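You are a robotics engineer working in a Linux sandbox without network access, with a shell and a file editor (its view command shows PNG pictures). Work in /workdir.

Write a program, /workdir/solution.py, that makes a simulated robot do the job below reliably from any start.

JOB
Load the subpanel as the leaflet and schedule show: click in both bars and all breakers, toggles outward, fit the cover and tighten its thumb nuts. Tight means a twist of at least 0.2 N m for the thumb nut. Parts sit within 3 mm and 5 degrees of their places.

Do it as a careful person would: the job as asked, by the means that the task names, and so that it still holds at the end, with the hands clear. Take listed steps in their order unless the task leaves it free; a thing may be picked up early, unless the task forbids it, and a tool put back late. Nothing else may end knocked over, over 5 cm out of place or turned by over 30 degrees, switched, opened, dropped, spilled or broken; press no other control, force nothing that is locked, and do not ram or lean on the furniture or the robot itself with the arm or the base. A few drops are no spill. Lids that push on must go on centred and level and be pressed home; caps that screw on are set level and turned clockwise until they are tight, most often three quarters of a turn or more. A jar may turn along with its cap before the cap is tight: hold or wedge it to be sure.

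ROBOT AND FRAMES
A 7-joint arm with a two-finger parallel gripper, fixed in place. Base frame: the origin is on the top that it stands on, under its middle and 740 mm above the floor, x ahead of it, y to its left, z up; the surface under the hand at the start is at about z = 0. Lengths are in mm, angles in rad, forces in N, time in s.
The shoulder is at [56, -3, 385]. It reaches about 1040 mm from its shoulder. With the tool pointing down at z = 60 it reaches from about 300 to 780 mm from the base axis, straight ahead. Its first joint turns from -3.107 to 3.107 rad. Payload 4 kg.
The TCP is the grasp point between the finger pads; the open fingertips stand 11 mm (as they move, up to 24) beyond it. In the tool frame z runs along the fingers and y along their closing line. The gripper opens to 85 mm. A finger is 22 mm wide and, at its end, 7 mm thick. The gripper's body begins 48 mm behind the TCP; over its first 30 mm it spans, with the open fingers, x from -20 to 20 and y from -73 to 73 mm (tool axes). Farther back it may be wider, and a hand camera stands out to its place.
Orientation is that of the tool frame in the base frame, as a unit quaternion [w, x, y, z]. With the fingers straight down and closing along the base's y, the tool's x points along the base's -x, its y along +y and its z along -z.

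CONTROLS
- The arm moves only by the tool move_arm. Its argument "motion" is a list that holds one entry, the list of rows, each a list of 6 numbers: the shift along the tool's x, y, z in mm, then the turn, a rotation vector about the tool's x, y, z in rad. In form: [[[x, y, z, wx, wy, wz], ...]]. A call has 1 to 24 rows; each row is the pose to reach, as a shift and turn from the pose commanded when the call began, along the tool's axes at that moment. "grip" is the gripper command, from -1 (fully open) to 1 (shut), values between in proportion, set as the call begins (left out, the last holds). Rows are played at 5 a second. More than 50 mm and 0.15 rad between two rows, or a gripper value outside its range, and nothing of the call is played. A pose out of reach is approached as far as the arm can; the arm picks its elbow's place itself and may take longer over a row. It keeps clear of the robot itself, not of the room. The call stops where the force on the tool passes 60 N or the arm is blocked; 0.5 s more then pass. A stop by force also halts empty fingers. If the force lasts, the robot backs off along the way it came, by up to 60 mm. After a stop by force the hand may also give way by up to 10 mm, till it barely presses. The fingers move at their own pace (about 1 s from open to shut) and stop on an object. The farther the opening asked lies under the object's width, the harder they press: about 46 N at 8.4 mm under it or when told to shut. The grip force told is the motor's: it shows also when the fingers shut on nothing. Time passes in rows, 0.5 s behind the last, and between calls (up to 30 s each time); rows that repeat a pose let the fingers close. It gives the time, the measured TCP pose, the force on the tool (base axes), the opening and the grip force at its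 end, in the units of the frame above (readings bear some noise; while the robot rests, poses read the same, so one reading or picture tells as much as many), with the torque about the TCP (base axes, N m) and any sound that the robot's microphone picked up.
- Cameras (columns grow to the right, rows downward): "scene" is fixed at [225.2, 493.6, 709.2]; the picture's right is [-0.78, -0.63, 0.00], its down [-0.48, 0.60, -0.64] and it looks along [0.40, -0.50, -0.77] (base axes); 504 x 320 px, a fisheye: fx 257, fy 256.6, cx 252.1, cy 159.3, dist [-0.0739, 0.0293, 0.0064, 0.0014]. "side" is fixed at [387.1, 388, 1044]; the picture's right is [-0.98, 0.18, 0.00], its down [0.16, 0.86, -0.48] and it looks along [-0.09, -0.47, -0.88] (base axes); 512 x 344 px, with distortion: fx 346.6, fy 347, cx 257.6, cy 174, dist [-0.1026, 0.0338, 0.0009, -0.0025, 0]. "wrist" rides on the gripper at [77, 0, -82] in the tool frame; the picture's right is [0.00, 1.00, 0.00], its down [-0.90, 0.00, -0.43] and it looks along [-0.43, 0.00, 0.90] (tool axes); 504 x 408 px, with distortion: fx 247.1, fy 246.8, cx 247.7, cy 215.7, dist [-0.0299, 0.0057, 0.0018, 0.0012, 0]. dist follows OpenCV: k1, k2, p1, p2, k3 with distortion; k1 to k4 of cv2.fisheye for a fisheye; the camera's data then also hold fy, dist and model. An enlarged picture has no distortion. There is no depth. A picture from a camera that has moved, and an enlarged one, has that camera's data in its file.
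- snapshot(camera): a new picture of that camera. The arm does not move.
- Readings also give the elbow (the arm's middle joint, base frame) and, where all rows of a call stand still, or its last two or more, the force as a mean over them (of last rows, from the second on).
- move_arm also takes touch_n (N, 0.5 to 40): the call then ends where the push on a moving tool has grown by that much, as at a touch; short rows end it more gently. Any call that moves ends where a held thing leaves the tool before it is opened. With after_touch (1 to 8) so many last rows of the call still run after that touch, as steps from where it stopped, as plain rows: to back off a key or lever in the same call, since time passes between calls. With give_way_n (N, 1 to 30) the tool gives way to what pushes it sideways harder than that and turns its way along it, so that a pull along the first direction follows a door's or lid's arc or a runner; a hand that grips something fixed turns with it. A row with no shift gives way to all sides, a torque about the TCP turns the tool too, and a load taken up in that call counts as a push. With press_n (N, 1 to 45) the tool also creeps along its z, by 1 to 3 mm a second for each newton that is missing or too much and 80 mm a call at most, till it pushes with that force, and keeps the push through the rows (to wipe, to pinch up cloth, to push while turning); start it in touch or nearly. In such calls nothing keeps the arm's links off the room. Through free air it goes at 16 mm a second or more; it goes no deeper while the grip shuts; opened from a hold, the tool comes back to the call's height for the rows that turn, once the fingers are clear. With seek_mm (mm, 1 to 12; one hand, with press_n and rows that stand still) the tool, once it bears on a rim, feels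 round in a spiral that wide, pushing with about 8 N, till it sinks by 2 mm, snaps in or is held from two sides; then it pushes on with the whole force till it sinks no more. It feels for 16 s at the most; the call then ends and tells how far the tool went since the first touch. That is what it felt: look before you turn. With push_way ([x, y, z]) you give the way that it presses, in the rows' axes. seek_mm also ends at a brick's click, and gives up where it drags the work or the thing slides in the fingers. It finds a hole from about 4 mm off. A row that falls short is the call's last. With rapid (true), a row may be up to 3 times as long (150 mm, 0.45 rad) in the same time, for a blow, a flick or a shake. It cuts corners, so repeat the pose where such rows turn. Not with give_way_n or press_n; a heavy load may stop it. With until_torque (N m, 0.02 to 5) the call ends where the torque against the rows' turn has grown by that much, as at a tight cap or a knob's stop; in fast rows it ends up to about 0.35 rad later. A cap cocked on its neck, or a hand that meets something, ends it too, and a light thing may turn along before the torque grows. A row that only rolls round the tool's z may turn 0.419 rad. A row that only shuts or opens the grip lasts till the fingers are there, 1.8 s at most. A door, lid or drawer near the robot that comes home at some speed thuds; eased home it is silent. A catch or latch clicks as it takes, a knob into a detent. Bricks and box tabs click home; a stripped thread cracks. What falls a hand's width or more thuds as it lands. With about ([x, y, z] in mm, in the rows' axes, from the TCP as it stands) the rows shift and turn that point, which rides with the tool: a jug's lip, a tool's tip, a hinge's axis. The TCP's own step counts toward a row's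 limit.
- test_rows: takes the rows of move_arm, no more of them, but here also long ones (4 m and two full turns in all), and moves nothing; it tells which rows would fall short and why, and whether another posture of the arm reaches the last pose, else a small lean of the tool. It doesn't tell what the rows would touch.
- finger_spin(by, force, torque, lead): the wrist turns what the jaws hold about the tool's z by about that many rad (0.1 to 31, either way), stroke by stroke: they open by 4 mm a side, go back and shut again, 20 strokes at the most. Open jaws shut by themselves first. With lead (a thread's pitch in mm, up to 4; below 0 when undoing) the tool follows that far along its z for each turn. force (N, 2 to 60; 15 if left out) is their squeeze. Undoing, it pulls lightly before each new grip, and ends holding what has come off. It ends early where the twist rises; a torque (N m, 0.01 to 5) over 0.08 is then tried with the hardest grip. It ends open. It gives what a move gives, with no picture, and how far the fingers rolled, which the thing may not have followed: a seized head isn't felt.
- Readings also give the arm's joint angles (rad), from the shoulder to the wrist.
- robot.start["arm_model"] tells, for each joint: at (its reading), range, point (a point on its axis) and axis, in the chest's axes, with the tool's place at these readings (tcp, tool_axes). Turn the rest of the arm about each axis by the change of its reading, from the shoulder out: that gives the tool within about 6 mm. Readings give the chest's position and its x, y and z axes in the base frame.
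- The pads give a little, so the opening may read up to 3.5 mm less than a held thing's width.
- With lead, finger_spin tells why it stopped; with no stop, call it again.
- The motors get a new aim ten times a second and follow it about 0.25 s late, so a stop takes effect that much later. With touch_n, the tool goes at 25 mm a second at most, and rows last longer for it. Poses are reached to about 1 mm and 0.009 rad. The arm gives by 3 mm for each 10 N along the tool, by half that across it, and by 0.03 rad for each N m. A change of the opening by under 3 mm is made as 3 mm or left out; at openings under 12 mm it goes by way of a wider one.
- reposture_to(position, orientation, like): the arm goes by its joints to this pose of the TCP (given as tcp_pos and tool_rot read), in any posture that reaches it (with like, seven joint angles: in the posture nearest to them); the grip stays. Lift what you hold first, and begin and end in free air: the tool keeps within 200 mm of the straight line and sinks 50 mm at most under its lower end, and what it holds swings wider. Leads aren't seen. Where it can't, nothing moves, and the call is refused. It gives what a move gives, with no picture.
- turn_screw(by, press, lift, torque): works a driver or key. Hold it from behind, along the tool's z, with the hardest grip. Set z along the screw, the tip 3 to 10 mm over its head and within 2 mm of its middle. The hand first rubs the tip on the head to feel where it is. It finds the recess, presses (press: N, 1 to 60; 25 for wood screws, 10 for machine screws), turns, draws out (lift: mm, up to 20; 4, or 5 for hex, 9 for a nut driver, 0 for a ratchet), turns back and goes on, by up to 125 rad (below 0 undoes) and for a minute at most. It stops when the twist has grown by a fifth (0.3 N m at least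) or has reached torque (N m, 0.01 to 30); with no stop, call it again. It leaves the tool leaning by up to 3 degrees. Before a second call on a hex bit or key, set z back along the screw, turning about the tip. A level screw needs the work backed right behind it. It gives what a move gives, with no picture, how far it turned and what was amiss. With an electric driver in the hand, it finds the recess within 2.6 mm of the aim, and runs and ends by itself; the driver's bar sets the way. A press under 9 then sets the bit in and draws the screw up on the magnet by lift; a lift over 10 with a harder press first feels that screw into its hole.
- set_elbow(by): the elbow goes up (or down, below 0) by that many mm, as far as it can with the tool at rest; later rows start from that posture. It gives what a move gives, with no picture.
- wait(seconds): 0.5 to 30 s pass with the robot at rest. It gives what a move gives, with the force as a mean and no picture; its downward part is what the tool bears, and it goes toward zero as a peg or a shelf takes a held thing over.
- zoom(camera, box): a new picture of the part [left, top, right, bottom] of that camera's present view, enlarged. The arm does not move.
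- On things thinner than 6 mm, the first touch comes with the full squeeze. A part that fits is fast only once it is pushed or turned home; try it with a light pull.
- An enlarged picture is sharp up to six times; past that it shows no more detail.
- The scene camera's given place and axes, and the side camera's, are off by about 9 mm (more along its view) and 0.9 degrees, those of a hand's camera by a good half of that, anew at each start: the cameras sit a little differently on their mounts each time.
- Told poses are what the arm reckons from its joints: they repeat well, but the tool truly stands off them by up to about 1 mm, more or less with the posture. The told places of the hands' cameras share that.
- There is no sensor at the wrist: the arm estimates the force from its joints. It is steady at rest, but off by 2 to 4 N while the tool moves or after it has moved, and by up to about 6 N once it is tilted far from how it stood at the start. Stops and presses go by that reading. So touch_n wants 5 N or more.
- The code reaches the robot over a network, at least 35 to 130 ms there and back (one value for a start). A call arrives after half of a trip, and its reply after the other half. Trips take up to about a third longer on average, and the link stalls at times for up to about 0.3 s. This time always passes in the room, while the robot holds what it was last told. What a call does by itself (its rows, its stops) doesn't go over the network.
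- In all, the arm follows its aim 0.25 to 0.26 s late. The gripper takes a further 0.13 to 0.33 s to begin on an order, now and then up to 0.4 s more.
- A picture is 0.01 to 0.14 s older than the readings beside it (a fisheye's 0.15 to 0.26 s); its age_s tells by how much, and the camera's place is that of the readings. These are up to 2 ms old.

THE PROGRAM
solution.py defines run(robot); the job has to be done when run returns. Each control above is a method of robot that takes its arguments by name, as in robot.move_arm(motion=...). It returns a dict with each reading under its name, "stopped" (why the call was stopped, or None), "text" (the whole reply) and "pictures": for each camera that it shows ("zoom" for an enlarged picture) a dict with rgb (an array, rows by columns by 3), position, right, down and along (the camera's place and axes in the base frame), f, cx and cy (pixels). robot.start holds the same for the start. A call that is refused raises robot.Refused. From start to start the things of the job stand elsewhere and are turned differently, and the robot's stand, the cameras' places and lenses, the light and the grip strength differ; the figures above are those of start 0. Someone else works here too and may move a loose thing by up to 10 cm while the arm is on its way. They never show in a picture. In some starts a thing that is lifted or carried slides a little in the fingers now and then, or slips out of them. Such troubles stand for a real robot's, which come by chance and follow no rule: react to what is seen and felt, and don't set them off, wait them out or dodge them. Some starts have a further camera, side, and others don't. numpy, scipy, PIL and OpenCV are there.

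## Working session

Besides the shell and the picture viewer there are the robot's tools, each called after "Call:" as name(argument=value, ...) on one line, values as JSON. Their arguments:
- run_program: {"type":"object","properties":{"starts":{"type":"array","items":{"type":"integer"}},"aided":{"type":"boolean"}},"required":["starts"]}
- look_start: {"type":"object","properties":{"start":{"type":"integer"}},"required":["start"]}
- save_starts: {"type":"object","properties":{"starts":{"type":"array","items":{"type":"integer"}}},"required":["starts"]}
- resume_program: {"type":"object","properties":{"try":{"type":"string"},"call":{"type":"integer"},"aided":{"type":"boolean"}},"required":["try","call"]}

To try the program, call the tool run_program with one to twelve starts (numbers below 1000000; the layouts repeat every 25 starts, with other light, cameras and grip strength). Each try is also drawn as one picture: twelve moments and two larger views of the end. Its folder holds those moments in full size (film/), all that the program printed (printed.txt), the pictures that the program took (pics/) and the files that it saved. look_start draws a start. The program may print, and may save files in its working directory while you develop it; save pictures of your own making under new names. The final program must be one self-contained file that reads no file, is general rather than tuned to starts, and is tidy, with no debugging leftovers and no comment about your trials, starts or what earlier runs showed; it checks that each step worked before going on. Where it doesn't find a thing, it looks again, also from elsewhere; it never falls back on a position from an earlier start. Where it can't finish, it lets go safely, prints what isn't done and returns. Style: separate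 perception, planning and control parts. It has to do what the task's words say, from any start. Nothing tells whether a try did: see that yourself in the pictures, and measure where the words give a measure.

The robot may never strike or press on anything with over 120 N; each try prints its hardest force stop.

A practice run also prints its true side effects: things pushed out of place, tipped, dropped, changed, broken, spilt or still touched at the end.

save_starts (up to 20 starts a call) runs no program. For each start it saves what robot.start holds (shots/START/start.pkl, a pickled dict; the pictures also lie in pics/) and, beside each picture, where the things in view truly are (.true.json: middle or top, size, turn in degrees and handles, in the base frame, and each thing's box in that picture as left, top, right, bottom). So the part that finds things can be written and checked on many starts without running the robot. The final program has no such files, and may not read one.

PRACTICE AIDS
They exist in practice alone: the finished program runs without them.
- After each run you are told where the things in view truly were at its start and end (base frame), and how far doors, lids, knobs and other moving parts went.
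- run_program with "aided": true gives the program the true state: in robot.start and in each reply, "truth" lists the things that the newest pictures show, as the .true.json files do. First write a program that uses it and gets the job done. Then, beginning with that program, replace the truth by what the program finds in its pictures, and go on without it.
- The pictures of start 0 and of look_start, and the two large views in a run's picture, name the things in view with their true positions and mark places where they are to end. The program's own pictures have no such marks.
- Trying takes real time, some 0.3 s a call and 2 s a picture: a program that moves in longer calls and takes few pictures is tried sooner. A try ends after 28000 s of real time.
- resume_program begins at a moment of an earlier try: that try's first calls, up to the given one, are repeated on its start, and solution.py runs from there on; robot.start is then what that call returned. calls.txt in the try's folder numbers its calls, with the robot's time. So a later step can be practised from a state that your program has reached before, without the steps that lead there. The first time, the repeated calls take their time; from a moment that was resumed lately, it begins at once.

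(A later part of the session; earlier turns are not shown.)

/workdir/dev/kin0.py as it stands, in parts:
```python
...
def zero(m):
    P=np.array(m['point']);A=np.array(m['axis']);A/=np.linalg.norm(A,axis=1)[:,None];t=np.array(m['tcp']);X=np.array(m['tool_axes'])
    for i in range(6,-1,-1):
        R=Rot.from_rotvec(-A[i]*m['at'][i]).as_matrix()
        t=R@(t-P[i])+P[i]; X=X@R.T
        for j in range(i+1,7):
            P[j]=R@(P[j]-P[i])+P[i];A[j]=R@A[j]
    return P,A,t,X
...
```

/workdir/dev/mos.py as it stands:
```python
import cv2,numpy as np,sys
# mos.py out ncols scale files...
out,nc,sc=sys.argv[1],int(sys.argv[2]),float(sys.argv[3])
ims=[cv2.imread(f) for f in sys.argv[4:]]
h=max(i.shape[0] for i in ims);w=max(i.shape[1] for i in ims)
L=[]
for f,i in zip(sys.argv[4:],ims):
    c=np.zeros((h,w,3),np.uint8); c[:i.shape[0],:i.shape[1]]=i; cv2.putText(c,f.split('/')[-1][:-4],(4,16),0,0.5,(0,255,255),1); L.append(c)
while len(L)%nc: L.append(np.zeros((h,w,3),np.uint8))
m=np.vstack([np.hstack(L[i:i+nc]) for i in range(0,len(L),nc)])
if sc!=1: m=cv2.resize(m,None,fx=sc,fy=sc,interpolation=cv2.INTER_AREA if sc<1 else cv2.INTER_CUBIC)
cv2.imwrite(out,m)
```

Call:
run_program(starts=[1,2,3,5,6,7,8,11,15,18,20,22], aided=true)

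```text
start 1: the program ran to its end; ended at 39 s after 28 calls; force stops 0; side effects: none; picture: runs/015_start1/film.png
truly, at the start (base frame, mm): subpanel middle [283.0, 60.0, 42.0], turned -91.0 degrees; panel cover middle [187.0, -303.0, 9.0], turned -116.0 degrees; neutral bar middle [472.0, -81.0, 7.0], turned 0.0 degrees; ground bar middle [672.0, -261.0, 7.0], turned 152.0 degrees; dryer breaker middle [309.0, 483.0, 25.0], turned 42.0 degrees; fifteen amp breaker middle [363.0, 352.0, 12.0], turned 92.0 degrees; ground fault breaker middle [81.0, 314.0, 12.0], turned 136.0 degrees; fifteen amp breaker middle [492.0, 176.0, 12.0], turned -88.0 degrees; fifteen amp breaker middle [186.0, 522.0, 12.0], turned 74.0 degrees; ground fault breaker middle [480.0, 373.0, 12.0], turned 79.0 degrees; twenty amp breaker middle [468.0, 268.0, 12.0], turned 9.0 degrees; arc fault breaker middle [224.0, 362.0, 12.0], turned -45.0 degrees; twenty amp breaker middle [432.0, 500.0, 12.0], turned 106.0 degrees; range breaker middle [324.0, 592.0, 25.0], turned -22.0 degrees; arc fault breaker middle [228.0, 258.0, 12.0], turned 9.0 degrees; twenty amp breaker middle [488.0, 61.0, 12.0], turned 138.0 degrees
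truly, at the end (base frame, mm): subpanel middle [283.0, 60.0, 42.0], turned -91.0 degrees; panel cover middle [187.0, -303.0, 9.0], turned -116.0 degrees; neutral bar middle [472.0, -81.0, 7.0], turned 0.0 degrees; ground bar middle [672.0, -261.0, 7.0], turned 152.0 degrees; dryer breaker middle [309.0, 483.0, 25.0], turned 42.0 degrees; fifteen amp breaker middle [363.0, 352.0, 12.0], turned 92.0 degrees; ground fault breaker middle [81.0, 314.0, 12.0], turned 136.0 degrees; fifteen amp breaker middle [492.0, 176.0, 12.0], turned -88.0 degrees; fifteen amp breaker middle [186.0, 522.0, 12.0], turned 74.0 degrees; ground fault breaker middle [480.0, 373.0, 12.0], turned 79.0 degrees; twenty amp breaker middle [468.0, 268.0, 12.0], turned 9.0 degrees; arc fault breaker middle [224.0, 362.0, 12.0], turned -45.0 degrees; twenty amp breaker middle [432.0, 500.0, 12.0], turned 106.0 degrees; range breaker middle [324.0, 592.0, 25.0], turned -22.0 degrees; arc fault breaker middle [228.0, 258.0, 12.0], turned 9.0 degrees; twenty amp breaker middle [488.0, 61.0, 12.0], turned 138.0 degrees

start 2: the program ran to its end; ended at 39 s after 29 calls; force stops 0; side effects: none; picture: runs/015_start2/film.png
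truly, at the start (base frame, mm): subpanel middle [298.0, 144.0, 42.0], turned -90.0 degrees; panel cover middle [240.0, -202.0, 9.0], turned -90.0 degrees; neutral bar middle [422.0, -106.0, 7.0], turned -152.0 degrees; ground bar middle [655.0, -95.0, 7.0], turned 84.0 degrees; dryer breaker middle [474.0, 482.0, 34.0], turned -68.0 degrees; fifteen amp breaker middle [209.0, 475.0, 34.0], turned 69.0 degrees; ground fault breaker middle [144.0, 355.0, 12.0], turned 124.0 degrees; fifteen amp breaker middle [28.0, 397.0, 12.0], turned -43.0 degrees; fifteen amp breaker middle [91.0, 592.0, 12.0], turned 44.0 degrees; ground fault breaker middle [473.0, 587.0, 12.0], turned -84.0 degrees; twenty amp breaker middle [312.0, 452.0, 12.0], turned 11.0 degrees; arc fault breaker middle [294.0, 351.0, 12.0], turned -102.0 degrees; twenty amp breaker middle [378.0, 555.0, 12.0], turned -79.0 degrees; range breaker middle [408.0, 694.0, 25.0], turned -19.0 degrees; arc fault breaker middle [438.0, 360.0, 12.0], turned 149.0 degrees; twenty amp breaker middle [197.0, 616.0, 12.0], turned -33.0 degrees
truly, at the end (base frame, mm): subpanel middle [298.0, 144.0, 42.0], turned -90.0 degrees; panel cover middle [240.0, -202.0, 9.0], turned -90.0 degrees; neutral bar middle [422.0, -106.0, 7.0], turned -152.0 degrees; ground bar middle [655.0, -95.0, 7.0], turned 84.0 degrees; dryer breaker middle [474.0, 482.0, 34.0], turned -68.0 degrees; fifteen amp breaker middle [209.0, 475.0, 34.0], turned 69.0 degrees; ground fault breaker middle [144.0, 355.0, 12.0], turned 124.0 degrees; fifteen amp breaker middle [28.0, 397.0, 12.0], turned -43.0 degrees; fifteen amp breaker middle [91.0, 592.0, 12.0], turned 44.0 degrees; ground fault breaker middle [473.0, 587.0, 12.0], turned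 -84.0 degrees; twenty amp breaker middle [312.0, 452.0, 12.0], turned 11.0 degrees; arc fault breaker middle [294.0, 351.0, 12.0], turned -102.0 degrees; twenty amp breaker middle [378.0, 555.0, 12.0], turned -79.0 degrees; range breaker middle [408.0, 694.0, 25.0], turned -19.0 degrees; arc fault breaker middle [438.0, 360.0, 12.0], turned 149.0 degrees; twenty amp breaker middle [197.0, 616.0, 12.0], turned -33.0 degrees

start 3: the program ran to its end; ended at 36 s after 28 calls; force stops 0; side effects: none; picture: runs/015_start3/film.png
truly, at the start (base frame, mm): subpanel middle [293.0, 42.0, 42.0], turned -91.0 degrees; panel cover middle [259.0, -267.0, 9.0], turned -90.0 degrees; neutral bar middle [470.0, -32.0, 7.0], turned -8.0 degrees; ground bar middle [619.0, -334.0, 7.0], turned -51.0 degrees; dryer breaker middle [463.0, 319.0, 25.0], turned -169.0 degrees; fifteen amp breaker middle [472.0, 547.0, 12.0], turned 167.0 degrees; ground fault breaker middle [474.0, 236.0, 12.0], turned 15.0 degrees; fifteen amp breaker middle [393.0, 412.0, 12.0], turned -164.0 degrees; fifteen amp breaker middle [204.0, 461.0, 12.0], turned -178.0 degrees; ground fault breaker middle [385.0, 264.0, 34.0], turned -91.0 degrees; twenty amp breaker middle [121.0, 261.0, 12.0], turned 83.0 degrees; arc fault breaker middle [255.0, 578.0, 12.0], turned -145.0 degrees; twenty amp breaker middle [100.0, 449.0, 12.0], turned -67.0 degrees; range breaker middle [384.0, 513.0, 34.0], turned -81.0 degrees; arc fault breaker middle [293.0, 468.0, 12.0], turned 82.0 degrees; twenty amp breaker middle [298.0, 269.0, 12.0], turned 23.0 degrees
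truly, at the end (base frame, mm): subpanel middle [293.0, 42.0, 42.0], turned -91.0 degrees; panel cover middle [259.0, -267.0, 9.0], turned -90.0 degrees; neutral bar middle [470.0, -32.0, 7.0], turned -8.0 degrees; ground bar middle [619.0, -334.0, 7.0], turned -51.0 degrees; dryer breaker middle [463.0, 319.0, 25.0], turned -169.0 degrees; fifteen amp breaker middle [472.0, 547.0, 12.0], turned 167.0 degrees; ground fault breaker middle [474.0, 236.0, 12.0], turned 15.0 degrees; fifteen amp breaker middle [393.0, 412.0, 12.0], turned -164.0 degrees; fifteen amp breaker middle [204.0, 461.0, 12.0], turned -178.0 degrees; ground fault breaker middle [385.0, 264.0, 34.0], turned -91.0 degrees; twenty amp breaker middle [121.0, 261.0, 12.0], turned 83.0 degrees; arc fault breaker middle [255.0, 578.0, 12.0], turned -145.0 degrees; twenty amp breaker middle [100.0, 449.0, 12.0], turned -67.0 degrees; range breaker middle [384.0, 513.0, 34.0], turned -81.0 degrees; arc fault breaker middle [293.0, 468.0, 12.0], turned 82.0 degrees; twenty amp breaker middle [298.0, 269.0, 12.0], turned 23.0 degrees

start 5: the program ran to its end; ended at 39 s after 28 calls; force stops 0; side effects: none; picture: runs/015_start5/film.png
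truly, at the start (base frame, mm): subpanel middle [310.0, 100.0, 42.0], turned -90.0 degrees; panel cover middle [207.0, -243.0, 9.0], turned -89.0 degrees; neutral bar middle [451.0, -183.0, 7.0], turned 170.0 degrees; ground bar middle [610.0, -174.0, 7.0], turned -121.0 degrees; dryer breaker middle [404.0, 422.0, 34.0], turned -93.0 degrees; fifteen amp breaker middle [196.0, 466.0, 12.0], turned -132.0 degrees; ground fault breaker middle [488.0, 466.0, 12.0], turned 89.0 degrees; fifteen amp breaker middle [102.0, 522.0, 12.0], turned 123.0 degrees; fifteen amp breaker middle [246.0, 314.0, 12.0], turned -35.0 degrees; ground fault breaker middle [496.0, 138.0, 12.0], turned 59.0 degrees; twenty amp breaker middle [495.0, 365.0, 12.0], turned -146.0 degrees; arc fault breaker middle [139.0, 324.0, 12.0], turned -89.0 degrees; twenty amp breaker middle [261.0, 643.0, 12.0], turned -103.0 degrees; range breaker middle [450.0, 568.0, 25.0], turned -95.0 degrees; arc fault breaker middle [301.0, 483.0, 12.0], turned 102.0 degrees; twenty amp breaker middle [322.0, 299.0, 12.0], turned -80.0 degrees
truly, at the end (base frame, mm): subpanel middle [310.0, 100.0, 42.0], turned -90.0 degrees; panel cover middle [207.0, -243.0, 9.0], turned -89.0 degrees; neutral bar middle [451.0, -183.0, 7.0], turned 170.0 degrees; ground bar middle [610.0, -174.0, 7.0], turned -121.0 degrees; dryer breaker middle [404.0, 422.0, 34.0], turned -93.0 degrees; fifteen amp breaker middle [196.0, 466.0, 12.0], turned -132.0 degrees; ground fault breaker middle [488.0, 466.0, 12.0], turned 89.0 degrees; fifteen amp breaker middle [102.0, 522.0, 12.0], turned 123.0 degrees; fifteen amp breaker middle [246.0, 314.0, 12.0], turned -35.0 degrees; ground fault breaker middle [496.0, 138.0, 12.0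], turned 59.0 degrees; twenty amp breaker middle [495.0, 365.0, 12.0], turned -146.0 degrees; arc fault breaker middle [139.0, 324.0, 12.0], turned -89.0 degrees; twenty amp breaker middle [261.0, 643.0, 12.0], turned -103.0 degrees; range breaker middle [450.0, 568.0, 25.0], turned -95.0 degrees; arc fault breaker middle [301.0, 483.0, 12.0], turned 102.0 degrees; twenty amp breaker middle [322.0, 299.0, 12.0], turned -80.0 degrees

start 6: the program ran to its end; ended at 43 s after 30 calls; force stops 0; side effects: none; picture: runs/015_start6/film.png
truly, at the start (base frame, mm): subpanel middle [284.0, 145.0, 42.0], turned -90.0 degrees; panel cover middle [246.0, -181.0, 9.0], turned -93.0 degrees; neutral bar middle [537.0, -107.0, 7.0], turned -87.0 degrees; ground bar middle [460.0, -354.0, 7.0], turned 161.0 degrees; dryer breaker middle [332.0, 494.0, 25.0], turned 89.0 degrees; fifteen amp breaker middle [118.0, 619.0, 12.0], turned 165.0 degrees; ground fault breaker middle [356.0, 359.0, 12.0], turned 177.0 degrees; fifteen amp breaker middle [29.0, 334.0, 12.0], turned 10.0 degrees; fifteen amp breaker middle [480.0, 482.0, 12.0], turned -93.0 degrees; ground fault breaker middle [311.0, 603.0, 12.0], turned -75.0 degrees; twenty amp breaker middle [406.0, 684.0, 12.0], turned -169.0 degrees; arc fault breaker middle [257.0, 705.0, 12.0], turned -2.0 degrees; twenty amp breaker middle [472.0, 377.0, 12.0], turned 95.0 degrees; range breaker middle [447.0, 587.0, 25.0], turned 91.0 degrees; arc fault breaker middle [249.0, 351.0, 34.0], turned -130.0 degrees; twenty amp breaker middle [180.0, 480.0, 12.0], turned 79.0 degrees
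truly, at the end (base frame, mm): subpanel middle [284.0, 145.0, 42.0], turned -90.0 degrees; panel cover middle [246.0, -181.0, 9.0], turned -93.0 degrees; neutral bar middle [537.0, -107.0, 7.0], turned -87.0 degrees; ground bar middle [460.0, -354.0, 7.0], turned 161.0 degrees; dryer breaker middle [332.0, 494.0, 25.0], turned 89.0 degrees; fifteen amp breaker middle [118.0, 619.0, 12.0], turned 165.0 degrees; ground fault breaker middle [356.0, 359.0, 12.0], turned 177.0 degrees; fifteen amp breaker middle [29.0, 334.0, 12.0], turned 10.0 degrees; fifteen amp breaker middle [480.0, 482.0, 12.0], turned -93.0 degrees; ground fault breaker middle [311.0, 603.0, 12.0], turned -75.0 degrees; twenty amp breaker middle [406.0, 684.0, 12.0], turned -169.0 degrees; arc fault breaker middle [257.0, 705.0, 12.0], turned -2.0 degrees; twenty amp breaker middle [472.0, 377.0, 12.0], turned 95.0 degrees; range breaker middle [447.0, 587.0, 25.0], turned 91.0 degrees; arc fault breaker middle [249.0, 351.0, 34.0], turned -130.0 degrees; twenty amp breaker middle [180.0, 480.0, 12.0], turned 79.0 degrees

start 7: the program ran to its end; ended at 40 s after 29 calls; force stops 0; side effects: none; picture: runs/015_start7/film.png
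truly, at the start (base frame, mm): subpanel middle [309.0, 139.0, 42.0], turned -90.0 degrees; panel cover middle [261.0, -212.0, 9.0], turned -91.0 degrees; neutral bar middle [599.0, -153.0, 7.0], turned -171.0 degrees; ground bar middle [488.0, -13.0, 7.0], turned 13.0 degrees; dryer breaker middle [439.0, 345.0, 25.0], turned -91.0 degrees; fifteen amp breaker middle [298.0, 478.0, 12.0], turned -35.0 degrees; ground fault breaker middle [128.0, 271.0, 34.0], turned -80.0 degrees; fifteen amp breaker middle [60.0, 588.0, 12.0], turned 100.0 degrees; fifteen amp breaker middle [126.0, 401.0, 12.0], turned -123.0 degrees; ground fault breaker middle [503.0, 482.0, 12.0], turned 178.0 degrees; twenty amp breaker middle [271.0, 668.0, 12.0], turned -102.0 degrees; arc fault breaker middle [173.0, 538.0, 12.0], turned 132.0 degrees; twenty amp breaker middle [394.0, 556.0, 12.0], turned -65.0 degrees; range breaker middle [443.0, 671.0, 25.0], turned 130.0 degrees; arc fault breaker middle [307.0, 341.0, 34.0], turned -98.0 degrees; twenty amp breaker middle [410.0, 462.0, 12.0], turned 113.0 degrees
truly, at the end (base frame, mm): subpanel middle [309.0, 139.0, 42.0], turned -90.0 degrees; panel cover middle [261.0, -212.0, 9.0], turned -91.0 degrees; neutral bar middle [599.0, -153.0, 7.0], turned -171.0 degrees; ground bar middle [488.0, -13.0, 7.0], turned 13.0 degrees; dryer breaker middle [439.0, 345.0, 25.0], turned -91.0 degrees; fifteen amp breaker middle [298.0, 478.0, 12.0], turned -35.0 degrees; ground fault breaker middle [128.0, 271.0, 34.0], turned -80.0 degrees; fifteen amp breaker middle [60.0, 588.0, 12.0], turned 100.0 degrees; fifteen amp breaker middle [126.0, 401.0, 12.0], turned -123.0 degrees; ground fault breaker middle [503.0, 482.0, 12.0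], turned 178.0 degrees; twenty amp breaker middle [271.0, 668.0, 12.0], turned -102.0 degrees; arc fault breaker middle [173.0, 538.0, 12.0], turned 132.0 degrees; twenty amp breaker middle [394.0, 556.0, 12.0], turned -65.0 degrees; range breaker middle [443.0, 671.0, 25.0], turned 130.0 degrees; arc fault breaker middle [307.0, 341.0, 34.0], turned -98.0 degrees; twenty amp breaker middle [410.0, 462.0, 12.0], turned 113.0 degrees

start 8: the program ran to its end; ended at 37 s after 28 calls; force stops 0; side effects: none; picture: runs/015_start8/film.png
truly, at the start (base frame, mm): subpanel middle [310.0, 100.0, 42.0], turned -90.0 degrees; panel cover middle [254.0, -234.0, 9.0], turned -92.0 degrees; neutral bar middle [469.0, -1.0, 7.0], turned 7.0 degrees; ground bar middle [503.0, -310.0, 7.0], turned -79.0 degrees; dryer breaker middle [370.0, 407.0, 25.0], turned -4.0 degrees; fifteen amp breaker middle [284.0, 457.0, 34.0], turned -88.0 degrees; ground fault breaker middle [96.0, 306.0, 12.0], turned -78.0 degrees; fifteen amp breaker middle [240.0, 633.0, 12.0], turned -148.0 degrees; fifteen amp breaker middle [200.0, 503.0, 12.0], turned -44.0 degrees; ground fault breaker middle [462.0, 301.0, 12.0], turned 42.0 degrees; twenty amp breaker middle [486.0, 587.0, 12.0], turned -151.0 degrees; arc fault breaker middle [88.0, 418.0, 12.0], turned -173.0 degrees; twenty amp breaker middle [350.0, 561.0, 12.0], turned -99.0 degrees; range breaker middle [491.0, 477.0, 25.0], turned 100.0 degrees; arc fault breaker middle [212.0, 317.0, 12.0], turned 119.0 degrees; twenty amp breaker middle [360.0, 286.0, 12.0], turned 33.0 degrees
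truly, at the end (base frame, mm): subpanel middle [310.0, 100.0, 42.0], turned -90.0 degrees; panel cover middle [254.0, -234.0, 9.0], turned -92.0 degrees; neutral bar middle [469.0, -1.0, 7.0], turned 7.0 degrees; ground bar middle [503.0, -310.0, 7.0], turned -79.0 degrees; dryer breaker middle [370.0, 407.0, 25.0], turned -4.0 degrees; fifteen amp breaker middle [284.0, 457.0, 34.0], turned -88.0 degrees; ground fault breaker middle [96.0, 306.0, 12.0], turned -78.0 degrees; fifteen amp breaker middle [240.0, 633.0, 12.0], turned -148.0 degrees; fifteen amp breaker middle [200.0, 503.0, 12.0], turned -44.0 degrees; ground fault breaker middle [462.0, 301.0, 12.0], turned 42.0 degrees; twenty amp breaker middle [486.0, 587.0, 12.0], turned -151.0 degrees; arc fault breaker middle [88.0, 418.0, 12.0], turned -173.0 degrees; twenty amp breaker middle [350.0, 561.0, 12.0], turned -99.0 degrees; range breaker middle [491.0, 477.0, 25.0], turned 100.0 degrees; arc fault breaker middle [212.0, 317.0, 12.0], turned 119.0 degrees; twenty amp breaker middle [360.0, 286.0, 12.0], turned 33.0 degrees

start 11: the program ran to its end; ended at 39 s after 29 calls; force stops 0; side effects: none; picture: runs/015_start11/film.png
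truly, at the start (base frame, mm): subpanel middle [276.0, -207.0, 42.0], turned -135.0 degrees; panel cover middle [-36.0, -392.0, 9.0], turned -147.0 degrees; neutral bar middle [175.0, -499.0, 7.0], turned 124.0 degrees; ground bar middle [260.0, -666.0, 7.0], turned -18.0 degrees; dryer breaker middle [557.0, -29.0, 34.0], turned -132.0 degrees; fifteen amp breaker middle [672.0, -26.0, 12.0], turned 47.0 degrees; ground fault breaker middle [498.0, 13.0, 12.0], turned 48.0 degrees; fifteen amp breaker middle [493.0, -124.0, 12.0], turned 137.0 degrees; fifteen amp breaker middle [524.0, 162.0, 12.0], turned 3.0 degrees; ground fault breaker middle [183.0, 114.0, 12.0], turned -1.0 degrees; twenty amp breaker middle [373.0, 338.0, 12.0], turned 6.0 degrees; arc fault breaker middle [299.0, 110.0, 34.0], turned -140.0 degrees; twenty amp breaker middle [449.0, 241.0, 12.0], turned 160.0 degrees; range breaker middle [637.0, 103.0, 25.0], turned 33.0 degrees; arc fault breaker middle [353.0, 202.0, 12.0], turned 120.0 degrees; twenty amp breaker middle [366.0, -10.0, 12.0], turned 141.0 degrees
truly, at the end (base frame, mm): subpanel middle [276.0, -207.0, 42.0], turned -135.0 degrees; panel cover middle [-36.0, -392.0, 9.0], turned -147.0 degrees; neutral bar middle [175.0, -499.0, 7.0], turned 124.0 degrees; ground bar middle [260.0, -666.0, 7.0], turned -18.0 degrees; dryer breaker middle [557.0, -29.0, 34.0], turned -132.0 degrees; fifteen amp breaker middle [672.0, -26.0, 12.0], turned 47.0 degrees; ground fault breaker middle [498.0, 13.0, 12.0], turned 48.0 degrees; fifteen amp breaker middle [493.0, -124.0, 12.0], turned 137.0 degrees; fifteen amp breaker middle [524.0, 162.0, 12.0], turned 3.0 degrees; ground fault breaker middle [183.0, 114.0, 12.0],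 turned -1.0 degrees; twenty amp breaker middle [373.0, 338.0, 12.0], turned 6.0 degrees; arc fault breaker middle [299.0, 110.0, 34.0], turned -140.0 degrees; twenty amp breaker middle [449.0, 241.0, 12.0], turned 160.0 degrees; range breaker middle [637.0, 103.0, 25.0], turned 33.0 degrees; arc fault breaker middle [353.0, 202.0, 12.0], turned 120.0 degrees; twenty amp breaker middle [366.0, -10.0, 12.0], turned 141.0 degrees

start 15: the program ran to its end; ended at 40 s after 29 calls; force stops 0; side effects: none; picture: runs/015_start15/film.png
truly, at the start (base frame, mm): subpanel middle [349.0, -72.0, 42.0], turned -133.0 degrees; panel cover middle [95.0, -316.0, 9.0], turned -124.0 degrees; neutral bar middle [360.0, -570.0, 7.0], turned 142.0 degrees; ground bar middle [303.0, -450.0, 7.0], turned -30.0 degrees; dryer breaker middle [271.0, 267.0, 25.0], turned -162.0 degrees; fifteen amp breaker middle [534.0, 252.0, 34.0], turned 137.0 degrees; ground fault breaker middle [522.0, 64.0, 12.0], turned 46.0 degrees; fifteen amp breaker middle [703.0, 106.0, 12.0], turned 117.0 degrees; fifteen amp breaker middle [637.0, 274.0, 34.0], turned -144.0 degrees; ground fault breaker middle [461.0, 362.0, 12.0], turned -107.0 degrees; twenty amp breaker middle [782.0, 50.0, 12.0], turned 50.0 degrees; arc fault breaker middle [444.0, 164.0, 12.0], turned 15.0 degrees; twenty amp breaker middle [783.0, 214.0, 12.0], turned -109.0 degrees; range breaker middle [639.0, 175.0, 34.0], turned -124.0 degrees; arc fault breaker middle [590.0, -89.0, 12.0], turned 59.0 degrees; twenty amp breaker middle [656.0, 9.0, 12.0], turned -22.0 degrees
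truly, at the end (base frame, mm): subpanel middle [349.0, -72.0, 42.0], turned -133.0 degrees; panel cover middle [95.0, -316.0, 9.0], turned -124.0 degrees; neutral bar middle [360.0, -570.0, 7.0], turned 142.0 degrees; ground bar middle [303.0, -450.0, 7.0], turned -30.0 degrees; dryer breaker middle [271.0, 267.0, 25.0], turned -162.0 degrees; fifteen amp breaker middle [534.0, 252.0, 34.0], turned 137.0 degrees; ground fault breaker middle [522.0, 64.0, 12.0], turned 46.0 degrees; fifteen amp breaker middle [703.0, 106.0, 12.0], turned 117.0 degrees; fifteen amp breaker middle [637.0, 274.0, 34.0], turned -144.0 degrees; ground fault breaker middle [461.0, 362.0, 12.0], turned -107.0 degrees; twenty amp breaker middle [782.0, 50.0, 12.0], turned 50.0 degrees; arc fault breaker middle [444.0, 164.0, 12.0], turned 15.0 degrees; twenty amp breaker middle [783.0, 214.0, 12.0], turned -109.0 degrees; range breaker middle [639.0, 175.0, 34.0], turned -124.0 degrees; arc fault breaker middle [590.0, -89.0, 12.0], turned 59.0 degrees; twenty amp breaker middle [656.0, 9.0, 12.0], turned -22.0 degrees

start 18: the program ran to its end; ended at 39 s after 29 calls; force stops 0; side effects: none; picture: runs/015_start18/film.png
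truly, at the start (base frame, mm): subpanel middle [310.0, 250.0, 42.0], turned -90.0 degrees; panel cover middle [282.0, -80.0, 9.0], turned -100.0 degrees; neutral bar middle [488.0, 65.0, 7.0], turned -173.0 degrees; ground bar middle [558.0, -253.0, 7.0], turned -116.0 degrees; dryer breaker middle [486.0, 782.0, 25.0], turned 150.0 degrees; fifteen amp breaker middle [255.0, 602.0, 34.0], turned 68.0 degrees; ground fault breaker middle [339.0, 671.0, 12.0], turned -72.0 degrees; fifteen amp breaker middle [210.0, 691.0, 12.0], turned 136.0 degrees; fifteen amp breaker middle [31.0, 662.0, 12.0], turned -80.0 degrees; ground fault breaker middle [241.0, 475.0, 12.0], turned 13.0 degrees; twenty amp breaker middle [360.0, 577.0, 12.0], turned -140.0 degrees; arc fault breaker middle [104.0, 517.0, 12.0], turned 105.0 degrees; twenty amp breaker middle [492.0, 567.0, 12.0], turned 123.0 degrees; range breaker middle [330.0, 793.0, 25.0], turned -164.0 degrees; arc fault breaker middle [30.0, 297.0, 12.0], turned -5.0 degrees; twenty amp breaker middle [401.0, 452.0, 12.0], turned 31.0 degrees
truly, at the end (base frame, mm): subpanel middle [310.0, 250.0, 42.0], turned -90.0 degrees; panel cover middle [282.0, -80.0, 9.0], turned -100.0 degrees; neutral bar middle [488.0, 65.0, 7.0], turned -173.0 degrees; ground bar middle [558.0, -253.0, 7.0], turned -116.0 degrees; dryer breaker middle [486.0, 782.0, 25.0], turned 150.0 degrees; fifteen amp breaker middle [255.0, 602.0, 34.0], turned 68.0 degrees; ground fault breaker middle [339.0, 671.0, 12.0], turned -72.0 degrees; fifteen amp breaker middle [210.0, 691.0, 12.0], turned 136.0 degrees; fifteen amp breaker middle [31.0, 662.0, 12.0], turned -80.0 degrees; ground fault breaker middle [241.0, 475.0, 12.0], turned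 13.0 degrees; twenty amp breaker middle [360.0, 577.0, 12.0], turned -140.0 degrees; arc fault breaker middle [104.0, 517.0, 12.0], turned 105.0 degrees; twenty amp breaker middle [492.0, 567.0, 12.0], turned 123.0 degrees; range breaker middle [330.0, 793.0, 25.0], turned -164.0 degrees; arc fault breaker middle [30.0, 297.0, 12.0], turned -5.0 degrees; twenty amp breaker middle [401.0, 452.0, 12.0], turned 31.0 degrees

start 20: the program ran to its end; ended at 37 s after 29 calls; force stops 0; side effects: none; picture: runs/015_start20/film.png
truly, at the start (base frame, mm): subpanel middle [289.0, 141.0, 42.0], turned -89.0 degrees; panel cover middle [291.0, -202.0, 9.0], turned -75.0 degrees; neutral bar middle [477.0, -42.0, 9.0], turned -1.0 degrees; ground bar middle [546.0, -127.0, 7.0], turned 173.0 degrees; dryer breaker middle [368.0, 394.0, 25.0], turned -37.0 degrees; fifteen amp breaker middle [206.0, 661.0, 12.0], turned 15.0 degrees; ground fault breaker middle [495.0, 456.0, 12.0], turned -109.0 degrees; fifteen amp breaker middle [242.0, 608.0, 12.0], turned -131.0 degrees; fifteen amp breaker middle [121.0, 350.0, 12.0], turned -96.0 degrees; ground fault breaker middle [484.0, 119.0, 12.0], turned 134.0 degrees; twenty amp breaker middle [267.0, 471.0, 12.0], turned 104.0 degrees; arc fault breaker middle [158.0, 475.0, 12.0], turned -69.0 degrees; twenty amp breaker middle [499.0, 622.0, 12.0], turned 84.0 degrees; range breaker middle [370.0, 553.0, 34.0], turned -81.0 degrees; arc fault breaker middle [233.0, 353.0, 12.0], turned 56.0 degrees; twenty amp breaker middle [372.0, 673.0, 12.0], turned -118.0 degrees
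truly, at the end (base frame, mm): subpanel middle [289.0, 141.0, 42.0], turned -89.0 degrees; panel cover middle [291.0, -202.0, 9.0], turned -75.0 degrees; neutral bar middle [477.0, -42.0, 9.0], turned -1.0 degrees; ground bar middle [546.0, -127.0, 7.0], turned 173.0 degrees; dryer breaker middle [368.0, 394.0, 25.0], turned -37.0 degrees; fifteen amp breaker middle [206.0, 661.0, 12.0], turned 15.0 degrees; ground fault breaker middle [495.0, 456.0, 12.0], turned -109.0 degrees; fifteen amp breaker middle [242.0, 608.0, 12.0], turned -131.0 degrees; fifteen amp breaker middle [121.0, 350.0, 12.0], turned -96.0 degrees; ground fault breaker middle [484.0, 119.0, 12.0], turned 134.0 degrees; twenty amp breaker middle [267.0, 471.0, 12.0], turned 104.0 degrees; arc fault breaker middle [158.0, 475.0, 12.0], turned -69.0 degrees; twenty amp breaker middle [499.0, 622.0, 12.0], turned 84.0 degrees; range breaker middle [370.0, 553.0, 34.0], turned -81.0 degrees; arc fault breaker middle [233.0, 353.0, 12.0], turned 56.0 degrees; twenty amp breaker middle [372.0, 673.0, 12.0], turned -118.0 degrees

start 22: the program ran to its end; ended at 39 s after 29 calls; force stops 0; side effects: none; picture: runs/015_start22/film.png
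truly, at the start (base frame, mm): subpanel middle [292.0, 195.0, 42.0], turned -88.0 degrees; panel cover middle [274.0, -157.0, 9.0], turned -85.0 degrees; neutral bar middle [504.0, -47.0, 9.0], turned 5.0 degrees; ground bar middle [500.0, -338.0, 7.0], turned 128.0 degrees; dryer breaker middle [411.0, 509.0, 25.0], turned -2.0 degrees; fifteen amp breaker middle [41.0, 659.0, 12.0], turned 24.0 degrees; ground fault breaker middle [64.0, 310.0, 12.0], turned -9.0 degrees; fifteen amp breaker middle [382.0, 378.0, 34.0], turned 11.0 degrees; fifteen amp breaker middle [372.0, 424.0, 12.0], turned -5.0 degrees; ground fault breaker middle [103.0, 455.0, 12.0], turned 171.0 degrees; twenty amp breaker middle [277.0, 431.0, 12.0], turned -172.0 degrees; arc fault breaker middle [153.0, 622.0, 12.0], turned 85.0 degrees; twenty amp breaker middle [368.0, 630.0, 34.0], turned -94.0 degrees; range breaker middle [448.0, 657.0, 25.0], turned 108.0 degrees; arc fault breaker middle [256.0, 553.0, 12.0], turned -54.0 degrees; twenty amp breaker middle [269.0, 746.0, 12.0], turned -176.0 degrees
truly, at the end (base frame, mm): subpanel middle [292.0, 195.0, 42.0], turned -88.0 degrees; panel cover middle [274.0, -157.0, 9.0], turned -85.0 degrees; neutral bar middle [504.0, -47.0, 9.0], turned 5.0 degrees; ground bar middle [500.0, -338.0, 7.0], turned 128.0 degrees; dryer breaker middle [411.0, 509.0, 25.0], turned -2.0 degrees; fifteen amp breaker middle [41.0, 659.0, 12.0], turned 24.0 degrees; ground fault breaker middle [64.0, 310.0, 12.0], turned -9.0 degrees; fifteen amp breaker middle [382.0, 378.0, 34.0], turned 11.0 degrees; fifteen amp breaker middle [372.0, 424.0, 12.0], turned -5.0 degrees; ground fault breaker middle [103.0, 455.0, 12.0], turned 171.0 degrees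; twenty amp breaker middle [277.0, 431.0, 12.0], turned -172.0 degrees; arc fault breaker middle [153.0, 622.0, 12.0], turned 85.0 degrees; twenty amp breaker middle [368.0, 630.0, 34.0], turned -94.0 degrees; range breaker middle [448.0, 657.0, 25.0], turned 108.0 degrees; arc fault breaker middle [256.0, 553.0, 12.0], turned -54.0 degrees; twenty amp breaker middle [269.0, 746.0, 12.0], turned -176.0 degrees
```

```bash
cd /workdir; for d in runs/015_*; do echo $d $(stat -c %y $d/r3.png | cut -c12-19) $(stat -c %y $d/z3.png | cut -c12-19) $(tail -1 $d/log.txt); done
```

```text
runs/015_start1 11:35:50 11:36:24 50.61198687553406
runs/015_start11 11:35:17 11:35:56 56.901477336883545
runs/015_start15 11:36:11 11:36:47 50.08429956436157
runs/015_start18 11:35:51 11:36:26 49.17530131340027
runs/015_start2 11:35:19 11:35:57 56.94867777824402
runs/015_start20 11:36:19 11:36:50 46.06754684448242
runs/015_start22 11:35:17 11:35:55 55.75885558128357
runs/015_start3 11:35:51 11:36:26 50.10607552528381
runs/015_start5 11:35:42 11:36:19 53.02641487121582
runs/015_start6 11:35:11 11:35:47 54.712679862976074
runs/015_start7 11:36:19 11:36:51 48.17663812637329
runs/015_start8 11:36:22 11:36:53 45.895161151885986
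```

```bash
cd /workdir; mkdir -p data; for d in runs/014_* runs/015_*; do s=${d##*start}; ln -sfn ../$d data/$s; done; python dev/mos.py tmp/m.png 4 1 data/0/{r1,r2,r3,r4,r5,r6,p0,z1}.png data/13/{r3,r4,r5,z2}.png
```

```text
(no output)
```

View /workdir/tmp/m.png

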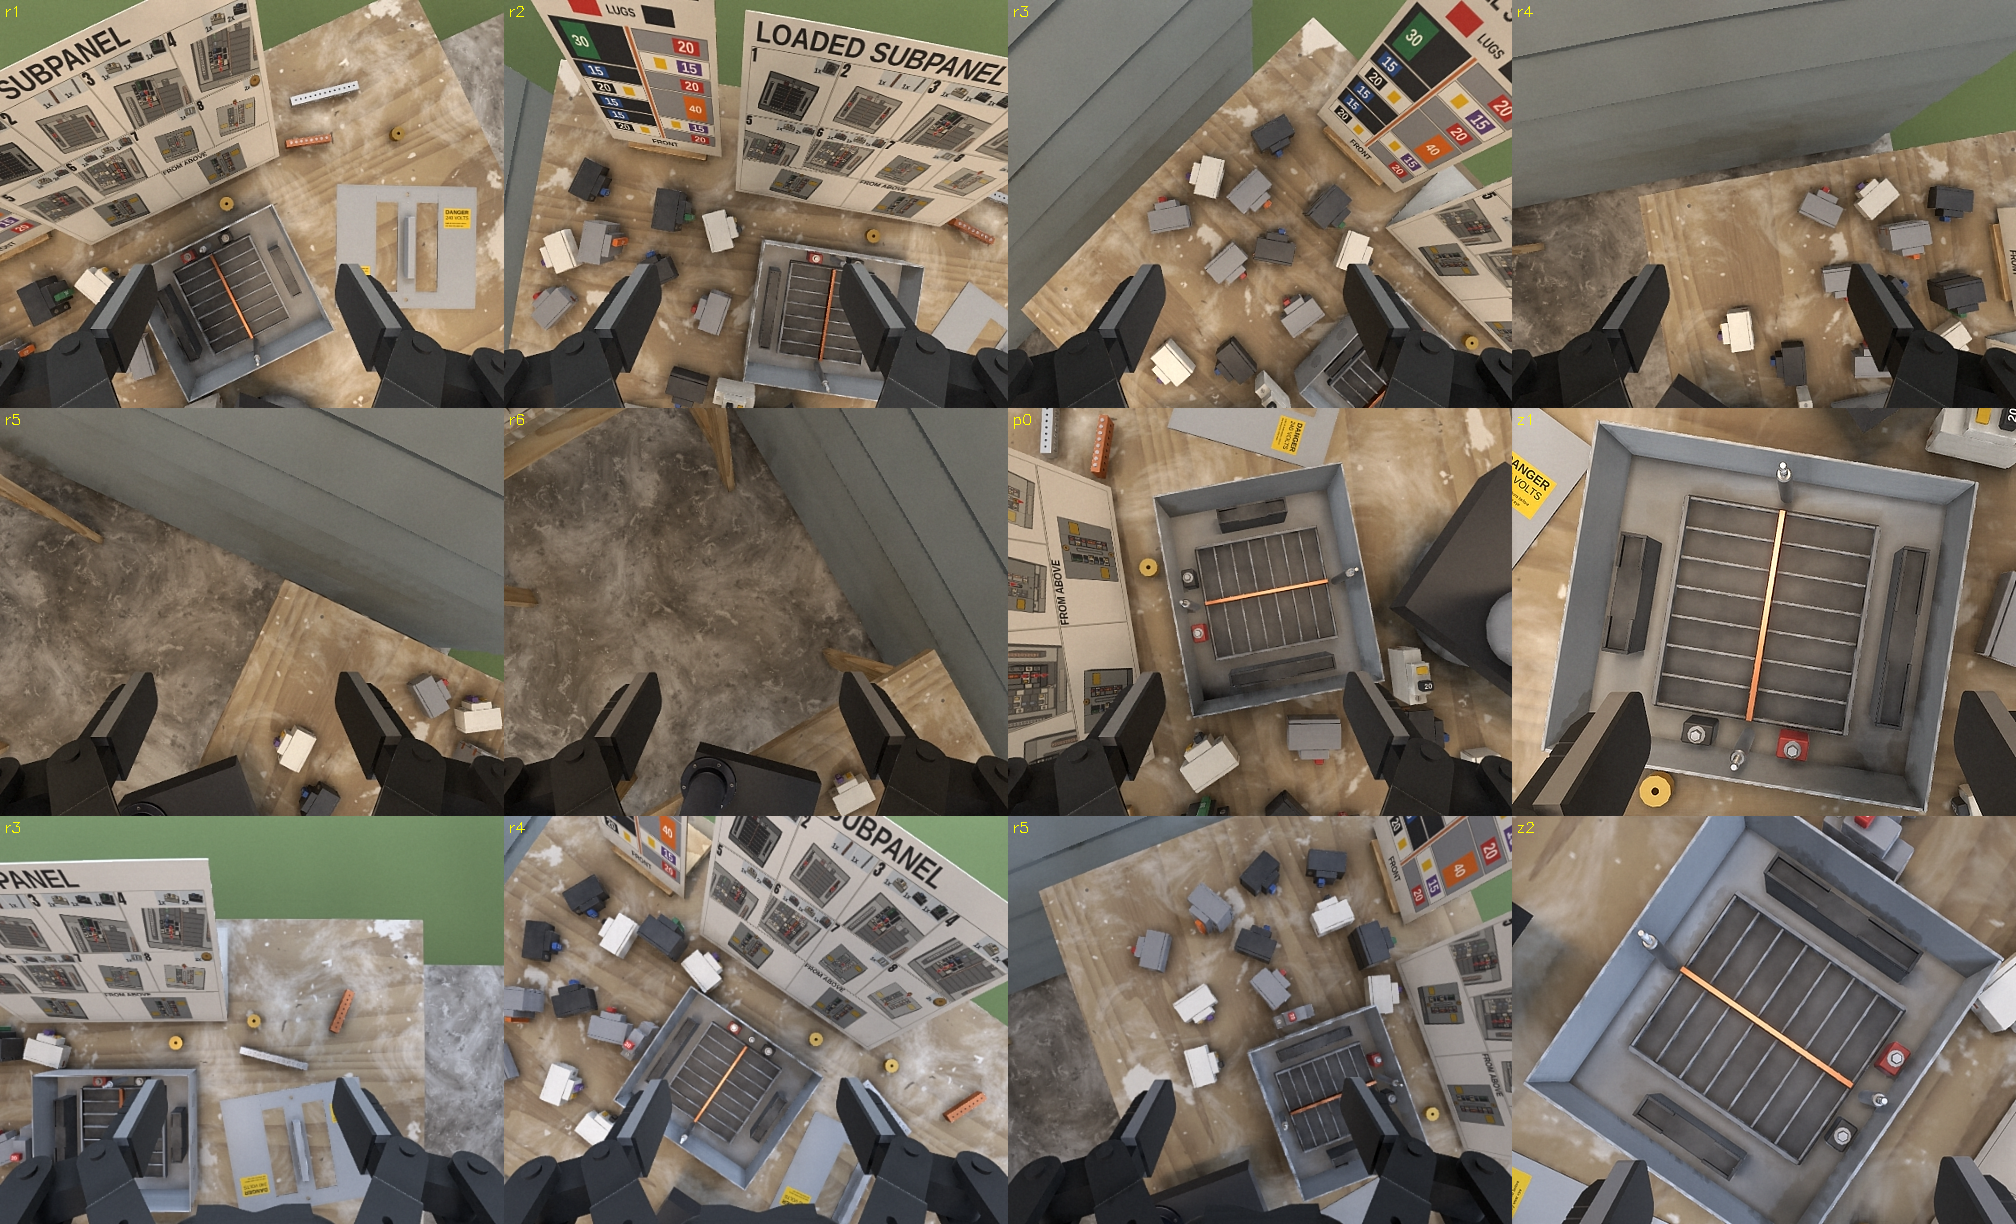

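```bash
mkdir -p /workdir/src; cd /workdir/src; cat > a_geometry.py <<'E'
"""Loads the subpanel: both bars, twelve breakers, the cover and its two thumb nuts.

The file has five parts: geometry, the job's things, perception, planning and control.
Lengths are in mm. A pose is a 4 x 4 matrix in the base frame unless said otherwise.
"""
import itertools
from dataclasses import dataclass, field
from functools import lru_cache

import cv2
import numpy as np
from scipy.optimize import linear_sum_assignment
from scipy.spatial.transform import Rotation

# ======================================================================================
# Geometry
# ======================================================================================

X, Y, Z = np.eye(3)


def unit(v):
    v = np.asarray(v, float)
    return v / (np.linalg.norm(v, axis=-1, keepdims=True) + 1e-12)


def shift(*offset):
    pose = np.eye(4)
    pose[:3, 3] = np.ravel(offset)
    return pose


def twist(rotvec):
    pose = np.eye(4)
    pose[:3, :3] = cv2.Rodrigues(np.asarray(rotvec, float))[0]
    return pose


def turn(axis, degrees):
    return twist(unit(axis) * np.radians(degrees))


def frame(origin, x_axis, z_axis):
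    """The pose with this z axis whose x axis is as near to the given one as can be."""
    z = unit(z_axis)
    x = unit(x_axis - z * np.dot(x_axis, z))
    pose = shift(origin)
    pose[:3, :3] = np.column_stack([x, np.cross(z, x), z])
    return pose


def about(point, motion):
    """The motion carried out about a point instead of the origin."""
    return shift(point) @ motion @ shift(-np.asarray(point))


def inverse(pose):
    return np.linalg.inv(pose)


def apply(pose, points):
    return np.asarray(points, float) @ pose[:3, :3].T + pose[:3, 3]


def rotvec(pose):
    return Rotation.from_matrix(pose[..., :3, :3]).as_rotvec()


def difference(a, b):
    """Distance (mm) and angle (degrees) between two poses."""
    return np.linalg.norm(a[:3, 3] - b[:3, 3]), np.degrees(np.linalg.norm(rotvec(inverse(a) @ b)))


def blend(a, b, share):
    pose = a @ twist(share * rotvec(inverse(a) @ b))
    pose[:3, 3] = a[:3, 3] + share * (b[:3, 3] - a[:3, 3])
    return pose


def heading(degrees):
    return np.array([np.cos(np.radians(degrees)), np.sin(np.radians(degrees)), 0.0])


def bearing(v):
    return np.degrees(np.arctan2(v[1], v[0]))


CUBE = np.array(list(itertools.product((-1.0, 1.0), repeat=3)))


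class Boxes:
    """A solid made of boxes, each with its middle, half sizes and axes."""

    def __init__(self, middle=(), half=(), axes=None):
        self.middle = np.reshape(middle, (-1, 3)).astype(float)
        self.half = np.reshape(half, (-1, 3)).astype(float)
        self.axes = np.tile(np.eye(3), (len(self), 1, 1)) if axes is None else axes

    def __len__(self):
        return len(self.middle)

    def __getitem__(self, which):
        return Boxes(self.middle[which], self.half[which], self.axes[which].reshape(-1, 3, 3))

    def __add__(self, other):
        return Boxes(np.vstack([self.middle, other.middle]), np.vstack([self.half, other.half]),
                     np.vstack([self.axes, other.axes]))

    def at(self, pose):
        return Boxes(apply(pose, self.middle), self.half, pose[:3, :3] @ self.axes)

    def grown(self, margin):
        return Boxes(self.middle, self.half + margin, self.axes)

    def corners(self):
        offsets = (CUBE * self.half[:, None]) @ self.axes.transpose(0, 2, 1)
        return (self.middle[:, None] + offsets).reshape(-1, 3)

    def local(self, points):
        """Points (p, 3) in each box's own frame: (boxes, p, 3)."""
        return (points - self.middle[:, None]) @ self.axes

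    def distance(self, points):
        """Distance of each point from each box: (boxes, p)."""
        return np.linalg.norm(np.maximum(abs(self.local(points)) - self.half[:, None], 0), axis=2)

    def hide(self, points, eye):
        """Tells for each point whether the solid lies between it and the eye."""
        start = self.local(points)
        way = self.local(eye[None]) - start
        way[abs(way) < 1e-9] = 1e-9
        centre, spread = -start / way, self.half[:, None] / abs(way)
        enter, leave = (centre - spread).max(2), (centre + spread).min(2)
        return ((enter < leave) & (leave > 0) & (enter < 1)).any(0)

    def gaps(self, poses, other, enough=30.0):
        """Gap of this solid at each pose to another solid, up to `enough`; below 0 they overlap."""
        poses = np.reshape(poses, (-1, 4, 4))
        result = np.full(len(poses), float(enough))
        middle = self.middle @ poses[:, :3, :3].transpose(0, 2, 1) + poses[:, None, :3, 3]
        reach = np.linalg.norm(self.half, axis=1) + enough
        low, high = (middle - reach[:, None]).min((0, 1)), (middle + reach[:, None]).max((0, 1))
        extent = (abs(other.axes) @ other.half[:, :, None])[..., 0]
        other = other[((other.middle + extent > low) & (other.middle - extent < high)).all(1)]
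        if not len(other):
            return result
        near = other.distance(middle.reshape(-1, 3)).reshape(len(other), len(poses), -1) < reach
        j, n, i = np.nonzero(near)
        back = other.axes[j].transpose(0, 2, 1)
        offset = (back @ (middle[n, i] - other.middle[j])[..., None])[..., 0]
        axes = back @ poses[n, :3, :3] @ self.axes[i]
        np.minimum.at(result, n, separation(offset, axes, self.half[i], other.half[j], enough))
        return result


def separation(offset, axes, half, fixed_half, enough):
    """Separating-axis gap of pairs of boxes; the first is given in the frame of the second."""
    size = abs(axes)
    gap = np.maximum(
        (abs(offset) - fixed_half - np.einsum('nij,nj->ni', size, half)).max(1),
        (abs(np.einsum('nij,ni->nj', axes, offset)) - half - np.einsum('nij,ni->nj', size, fixed_half)).max(1))
    close = gap < enough
    t, r, s, a, b = offset[close, :, None], axes[close], size[close], fixed_half[close, :, None], half[close, None]
    p, q = [1, 2, 0], [2, 0, 1]
    crossed = (abs(t[:, q] * r[:, p] - t[:, p] * r[:, q]) - a[:, p] * s[:, q] - a[:, q] * s[:, p]
               - b[:, :, p] * s[:, :, q] - b[:, :, q] * s[:, :, p])
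    sine = np.sqrt(np.maximum(1 - r * r, 1e-9))
    gap[close] = np.maximum(gap[close], np.where(sine > 0.05, crossed / sine, -np.inf).max((1, 2)))
    return gap


def box(x, y, z):
    """One box from its three spans; a single number stands for a span about zero."""
    spans = np.array([(-s, s) if np.isscalar(s) else s for s in (x, y, z)], float)
    return Boxes(spans.mean(1), abs(spans[:, 1] - spans[:, 0]) / 2)


def solid(*parts):
    return sum(parts, Boxes())


def mirrored(boxes, axis):
    """The solid together with its mirror image across the plane normal to an axis."""
    flip = np.diag(1 - 2 * axis)
    return boxes + Boxes(boxes.middle @ flip, boxes.half, flip @ boxes.axes @ flip)


E
cat > /workdir/dev/build.py <<'E'
import glob,sys
def source(upto='z'):
    return ''.join(open(f).read() for f in sorted(glob.glob('/workdir/src/?_*.py')) if f.split('/')[-1][0]<=upto)
def load(g,upto='z'):
    for f in sorted(glob.glob('/workdir/src/?_*.py')):
        if f.split('/')[-1][0]<=upto: exec(compile(open(f).read(),f,'exec'),g)
if __name__=='__main__':
    s=source().rstrip()+'\n'
    if len(sys.argv)>1: s+='\n\n'+open(sys.argv[1]).read()
    open('/workdir/solution.py','w').write(s); compile(s,'solution.py','exec'); print(len(s.split('\n')),'lines')
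E
cd /workdir; ls runs/008_start8/*.pkl runs/01[0-3]_start8/*.pkl | tr '\n' ' '; cat dev/g_c.py
```

```text
runs/008_start8/above.pkl runs/008_start8/after.pkl runs/008_start8/afterz.pkl runs/008_start8/held.pkl runs/008_start8/held2.pkl runs/008_start8/in.pkl runs/008_start8/op0.pkl runs/008_start8/op14.pkl runs/008_start8/op26.pkl runs/008_start8/op42.pkl runs/008_start8/op60.pkl runs/008_start8/op85.pkl runs/010_start8/cov.pkl runs/010_start8/cov2.pkl runs/010_start8/cov3.pkl runs/010_start8/nut.pkl runs/010_start8/nut2.pkl runs/010_start8/nut3.pkl runs/010_start8/spin0.pkl runs/010_start8/spin1.pkl runs/010_start8/spin2.pkl runs/010_start8/spin3.pkl runs/011_start8/n0.pkl runs/011_start8/n1.pkl runs/011_start8/n2.pkl runs/012_start8/nut2.pkl runs/012_start8/nut3.pkl runs/012_start8/nut4.pkl runs/012_start8/spin0.pkl runs/012_start8/spin1.pkl runs/013_start8/end.pkl runs/013_start8/spin1.pkl runs/013_start8/spin3.pkl runs/013_start8/spin5.pkl from efit import *
G=lambda pat:[L(f[:-4]) for f in sorted(glob.glob('runs/007_start8/'+pat+'.pkl'))]
def cover(p):
    globals().update(p)
    B=[[[-145,-125,0],[-w1,125,t]],[[w1,-125,0],[145,125,t]],[[-w0,-wy,0],[w0,wy,t]],[[-w1,wy,0],[w1,125,t]],[[-w1,-125,0],[w1,-wy,t]],[[-hx,-hy,t],[hx,hy,hz]]]
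    return B,[(0,s*sy,t,sr) for s in(-1,1)],pose(X,Y,yaw)
a=L('runs/007_start8/c0_0')
for uv in [(199,118),(240,120),(233,287),(259,106),(127,85)]: print((onz(a,uv,2)-[254,-234,0])@rot([0,0,1],-92))
par=dict(X=254.5,Y=-234,yaw=-92,w1=64,w0=19.5,wy=91,t=2,hx=7,hy=65,hz=18,sy=107,sr=4.5)
pics=G('c?_[012]')
par=geofit(pics,cover,par,['X','Y','yaw'],ws=(3,1.5),step=3)
par=geofit(pics,cover,par,list(par),ws=(2,1.5,1,.7),step=3,percam=True,out='tmp/oc')
def bar(p):
    globals().update(p); return [[[-w,-l,0],[w,l,h]]],[],pose(X,Y,yaw)
par=geofit(G('c?_3'),bar,dict(X=503,Y=-310,yaw=-79,w=8.5,l=45,h=14),['X','Y','yaw','w','l','h'],ws=(3,2,1,.7),step=1.5,out='tmp/ob')
def nut(p):
    globals().update(p); return [[[X-.1,Y-.1,0],[X+.1,Y+.1,4]]],[(X,Y,h,r),(X,Y,h,r0)],pose(0,0,0)
P=onz(a,(298,376),10); print(P)
pics=G('c?_0')+G('c?')
par=geofit(pics,nut,dict(X=P[0],Y=P[1],h=10,r=13,r0=3),['X','Y','h','r','r0'],ws=(3,2,1,.7),step=1.5,out='tmp/on')
```

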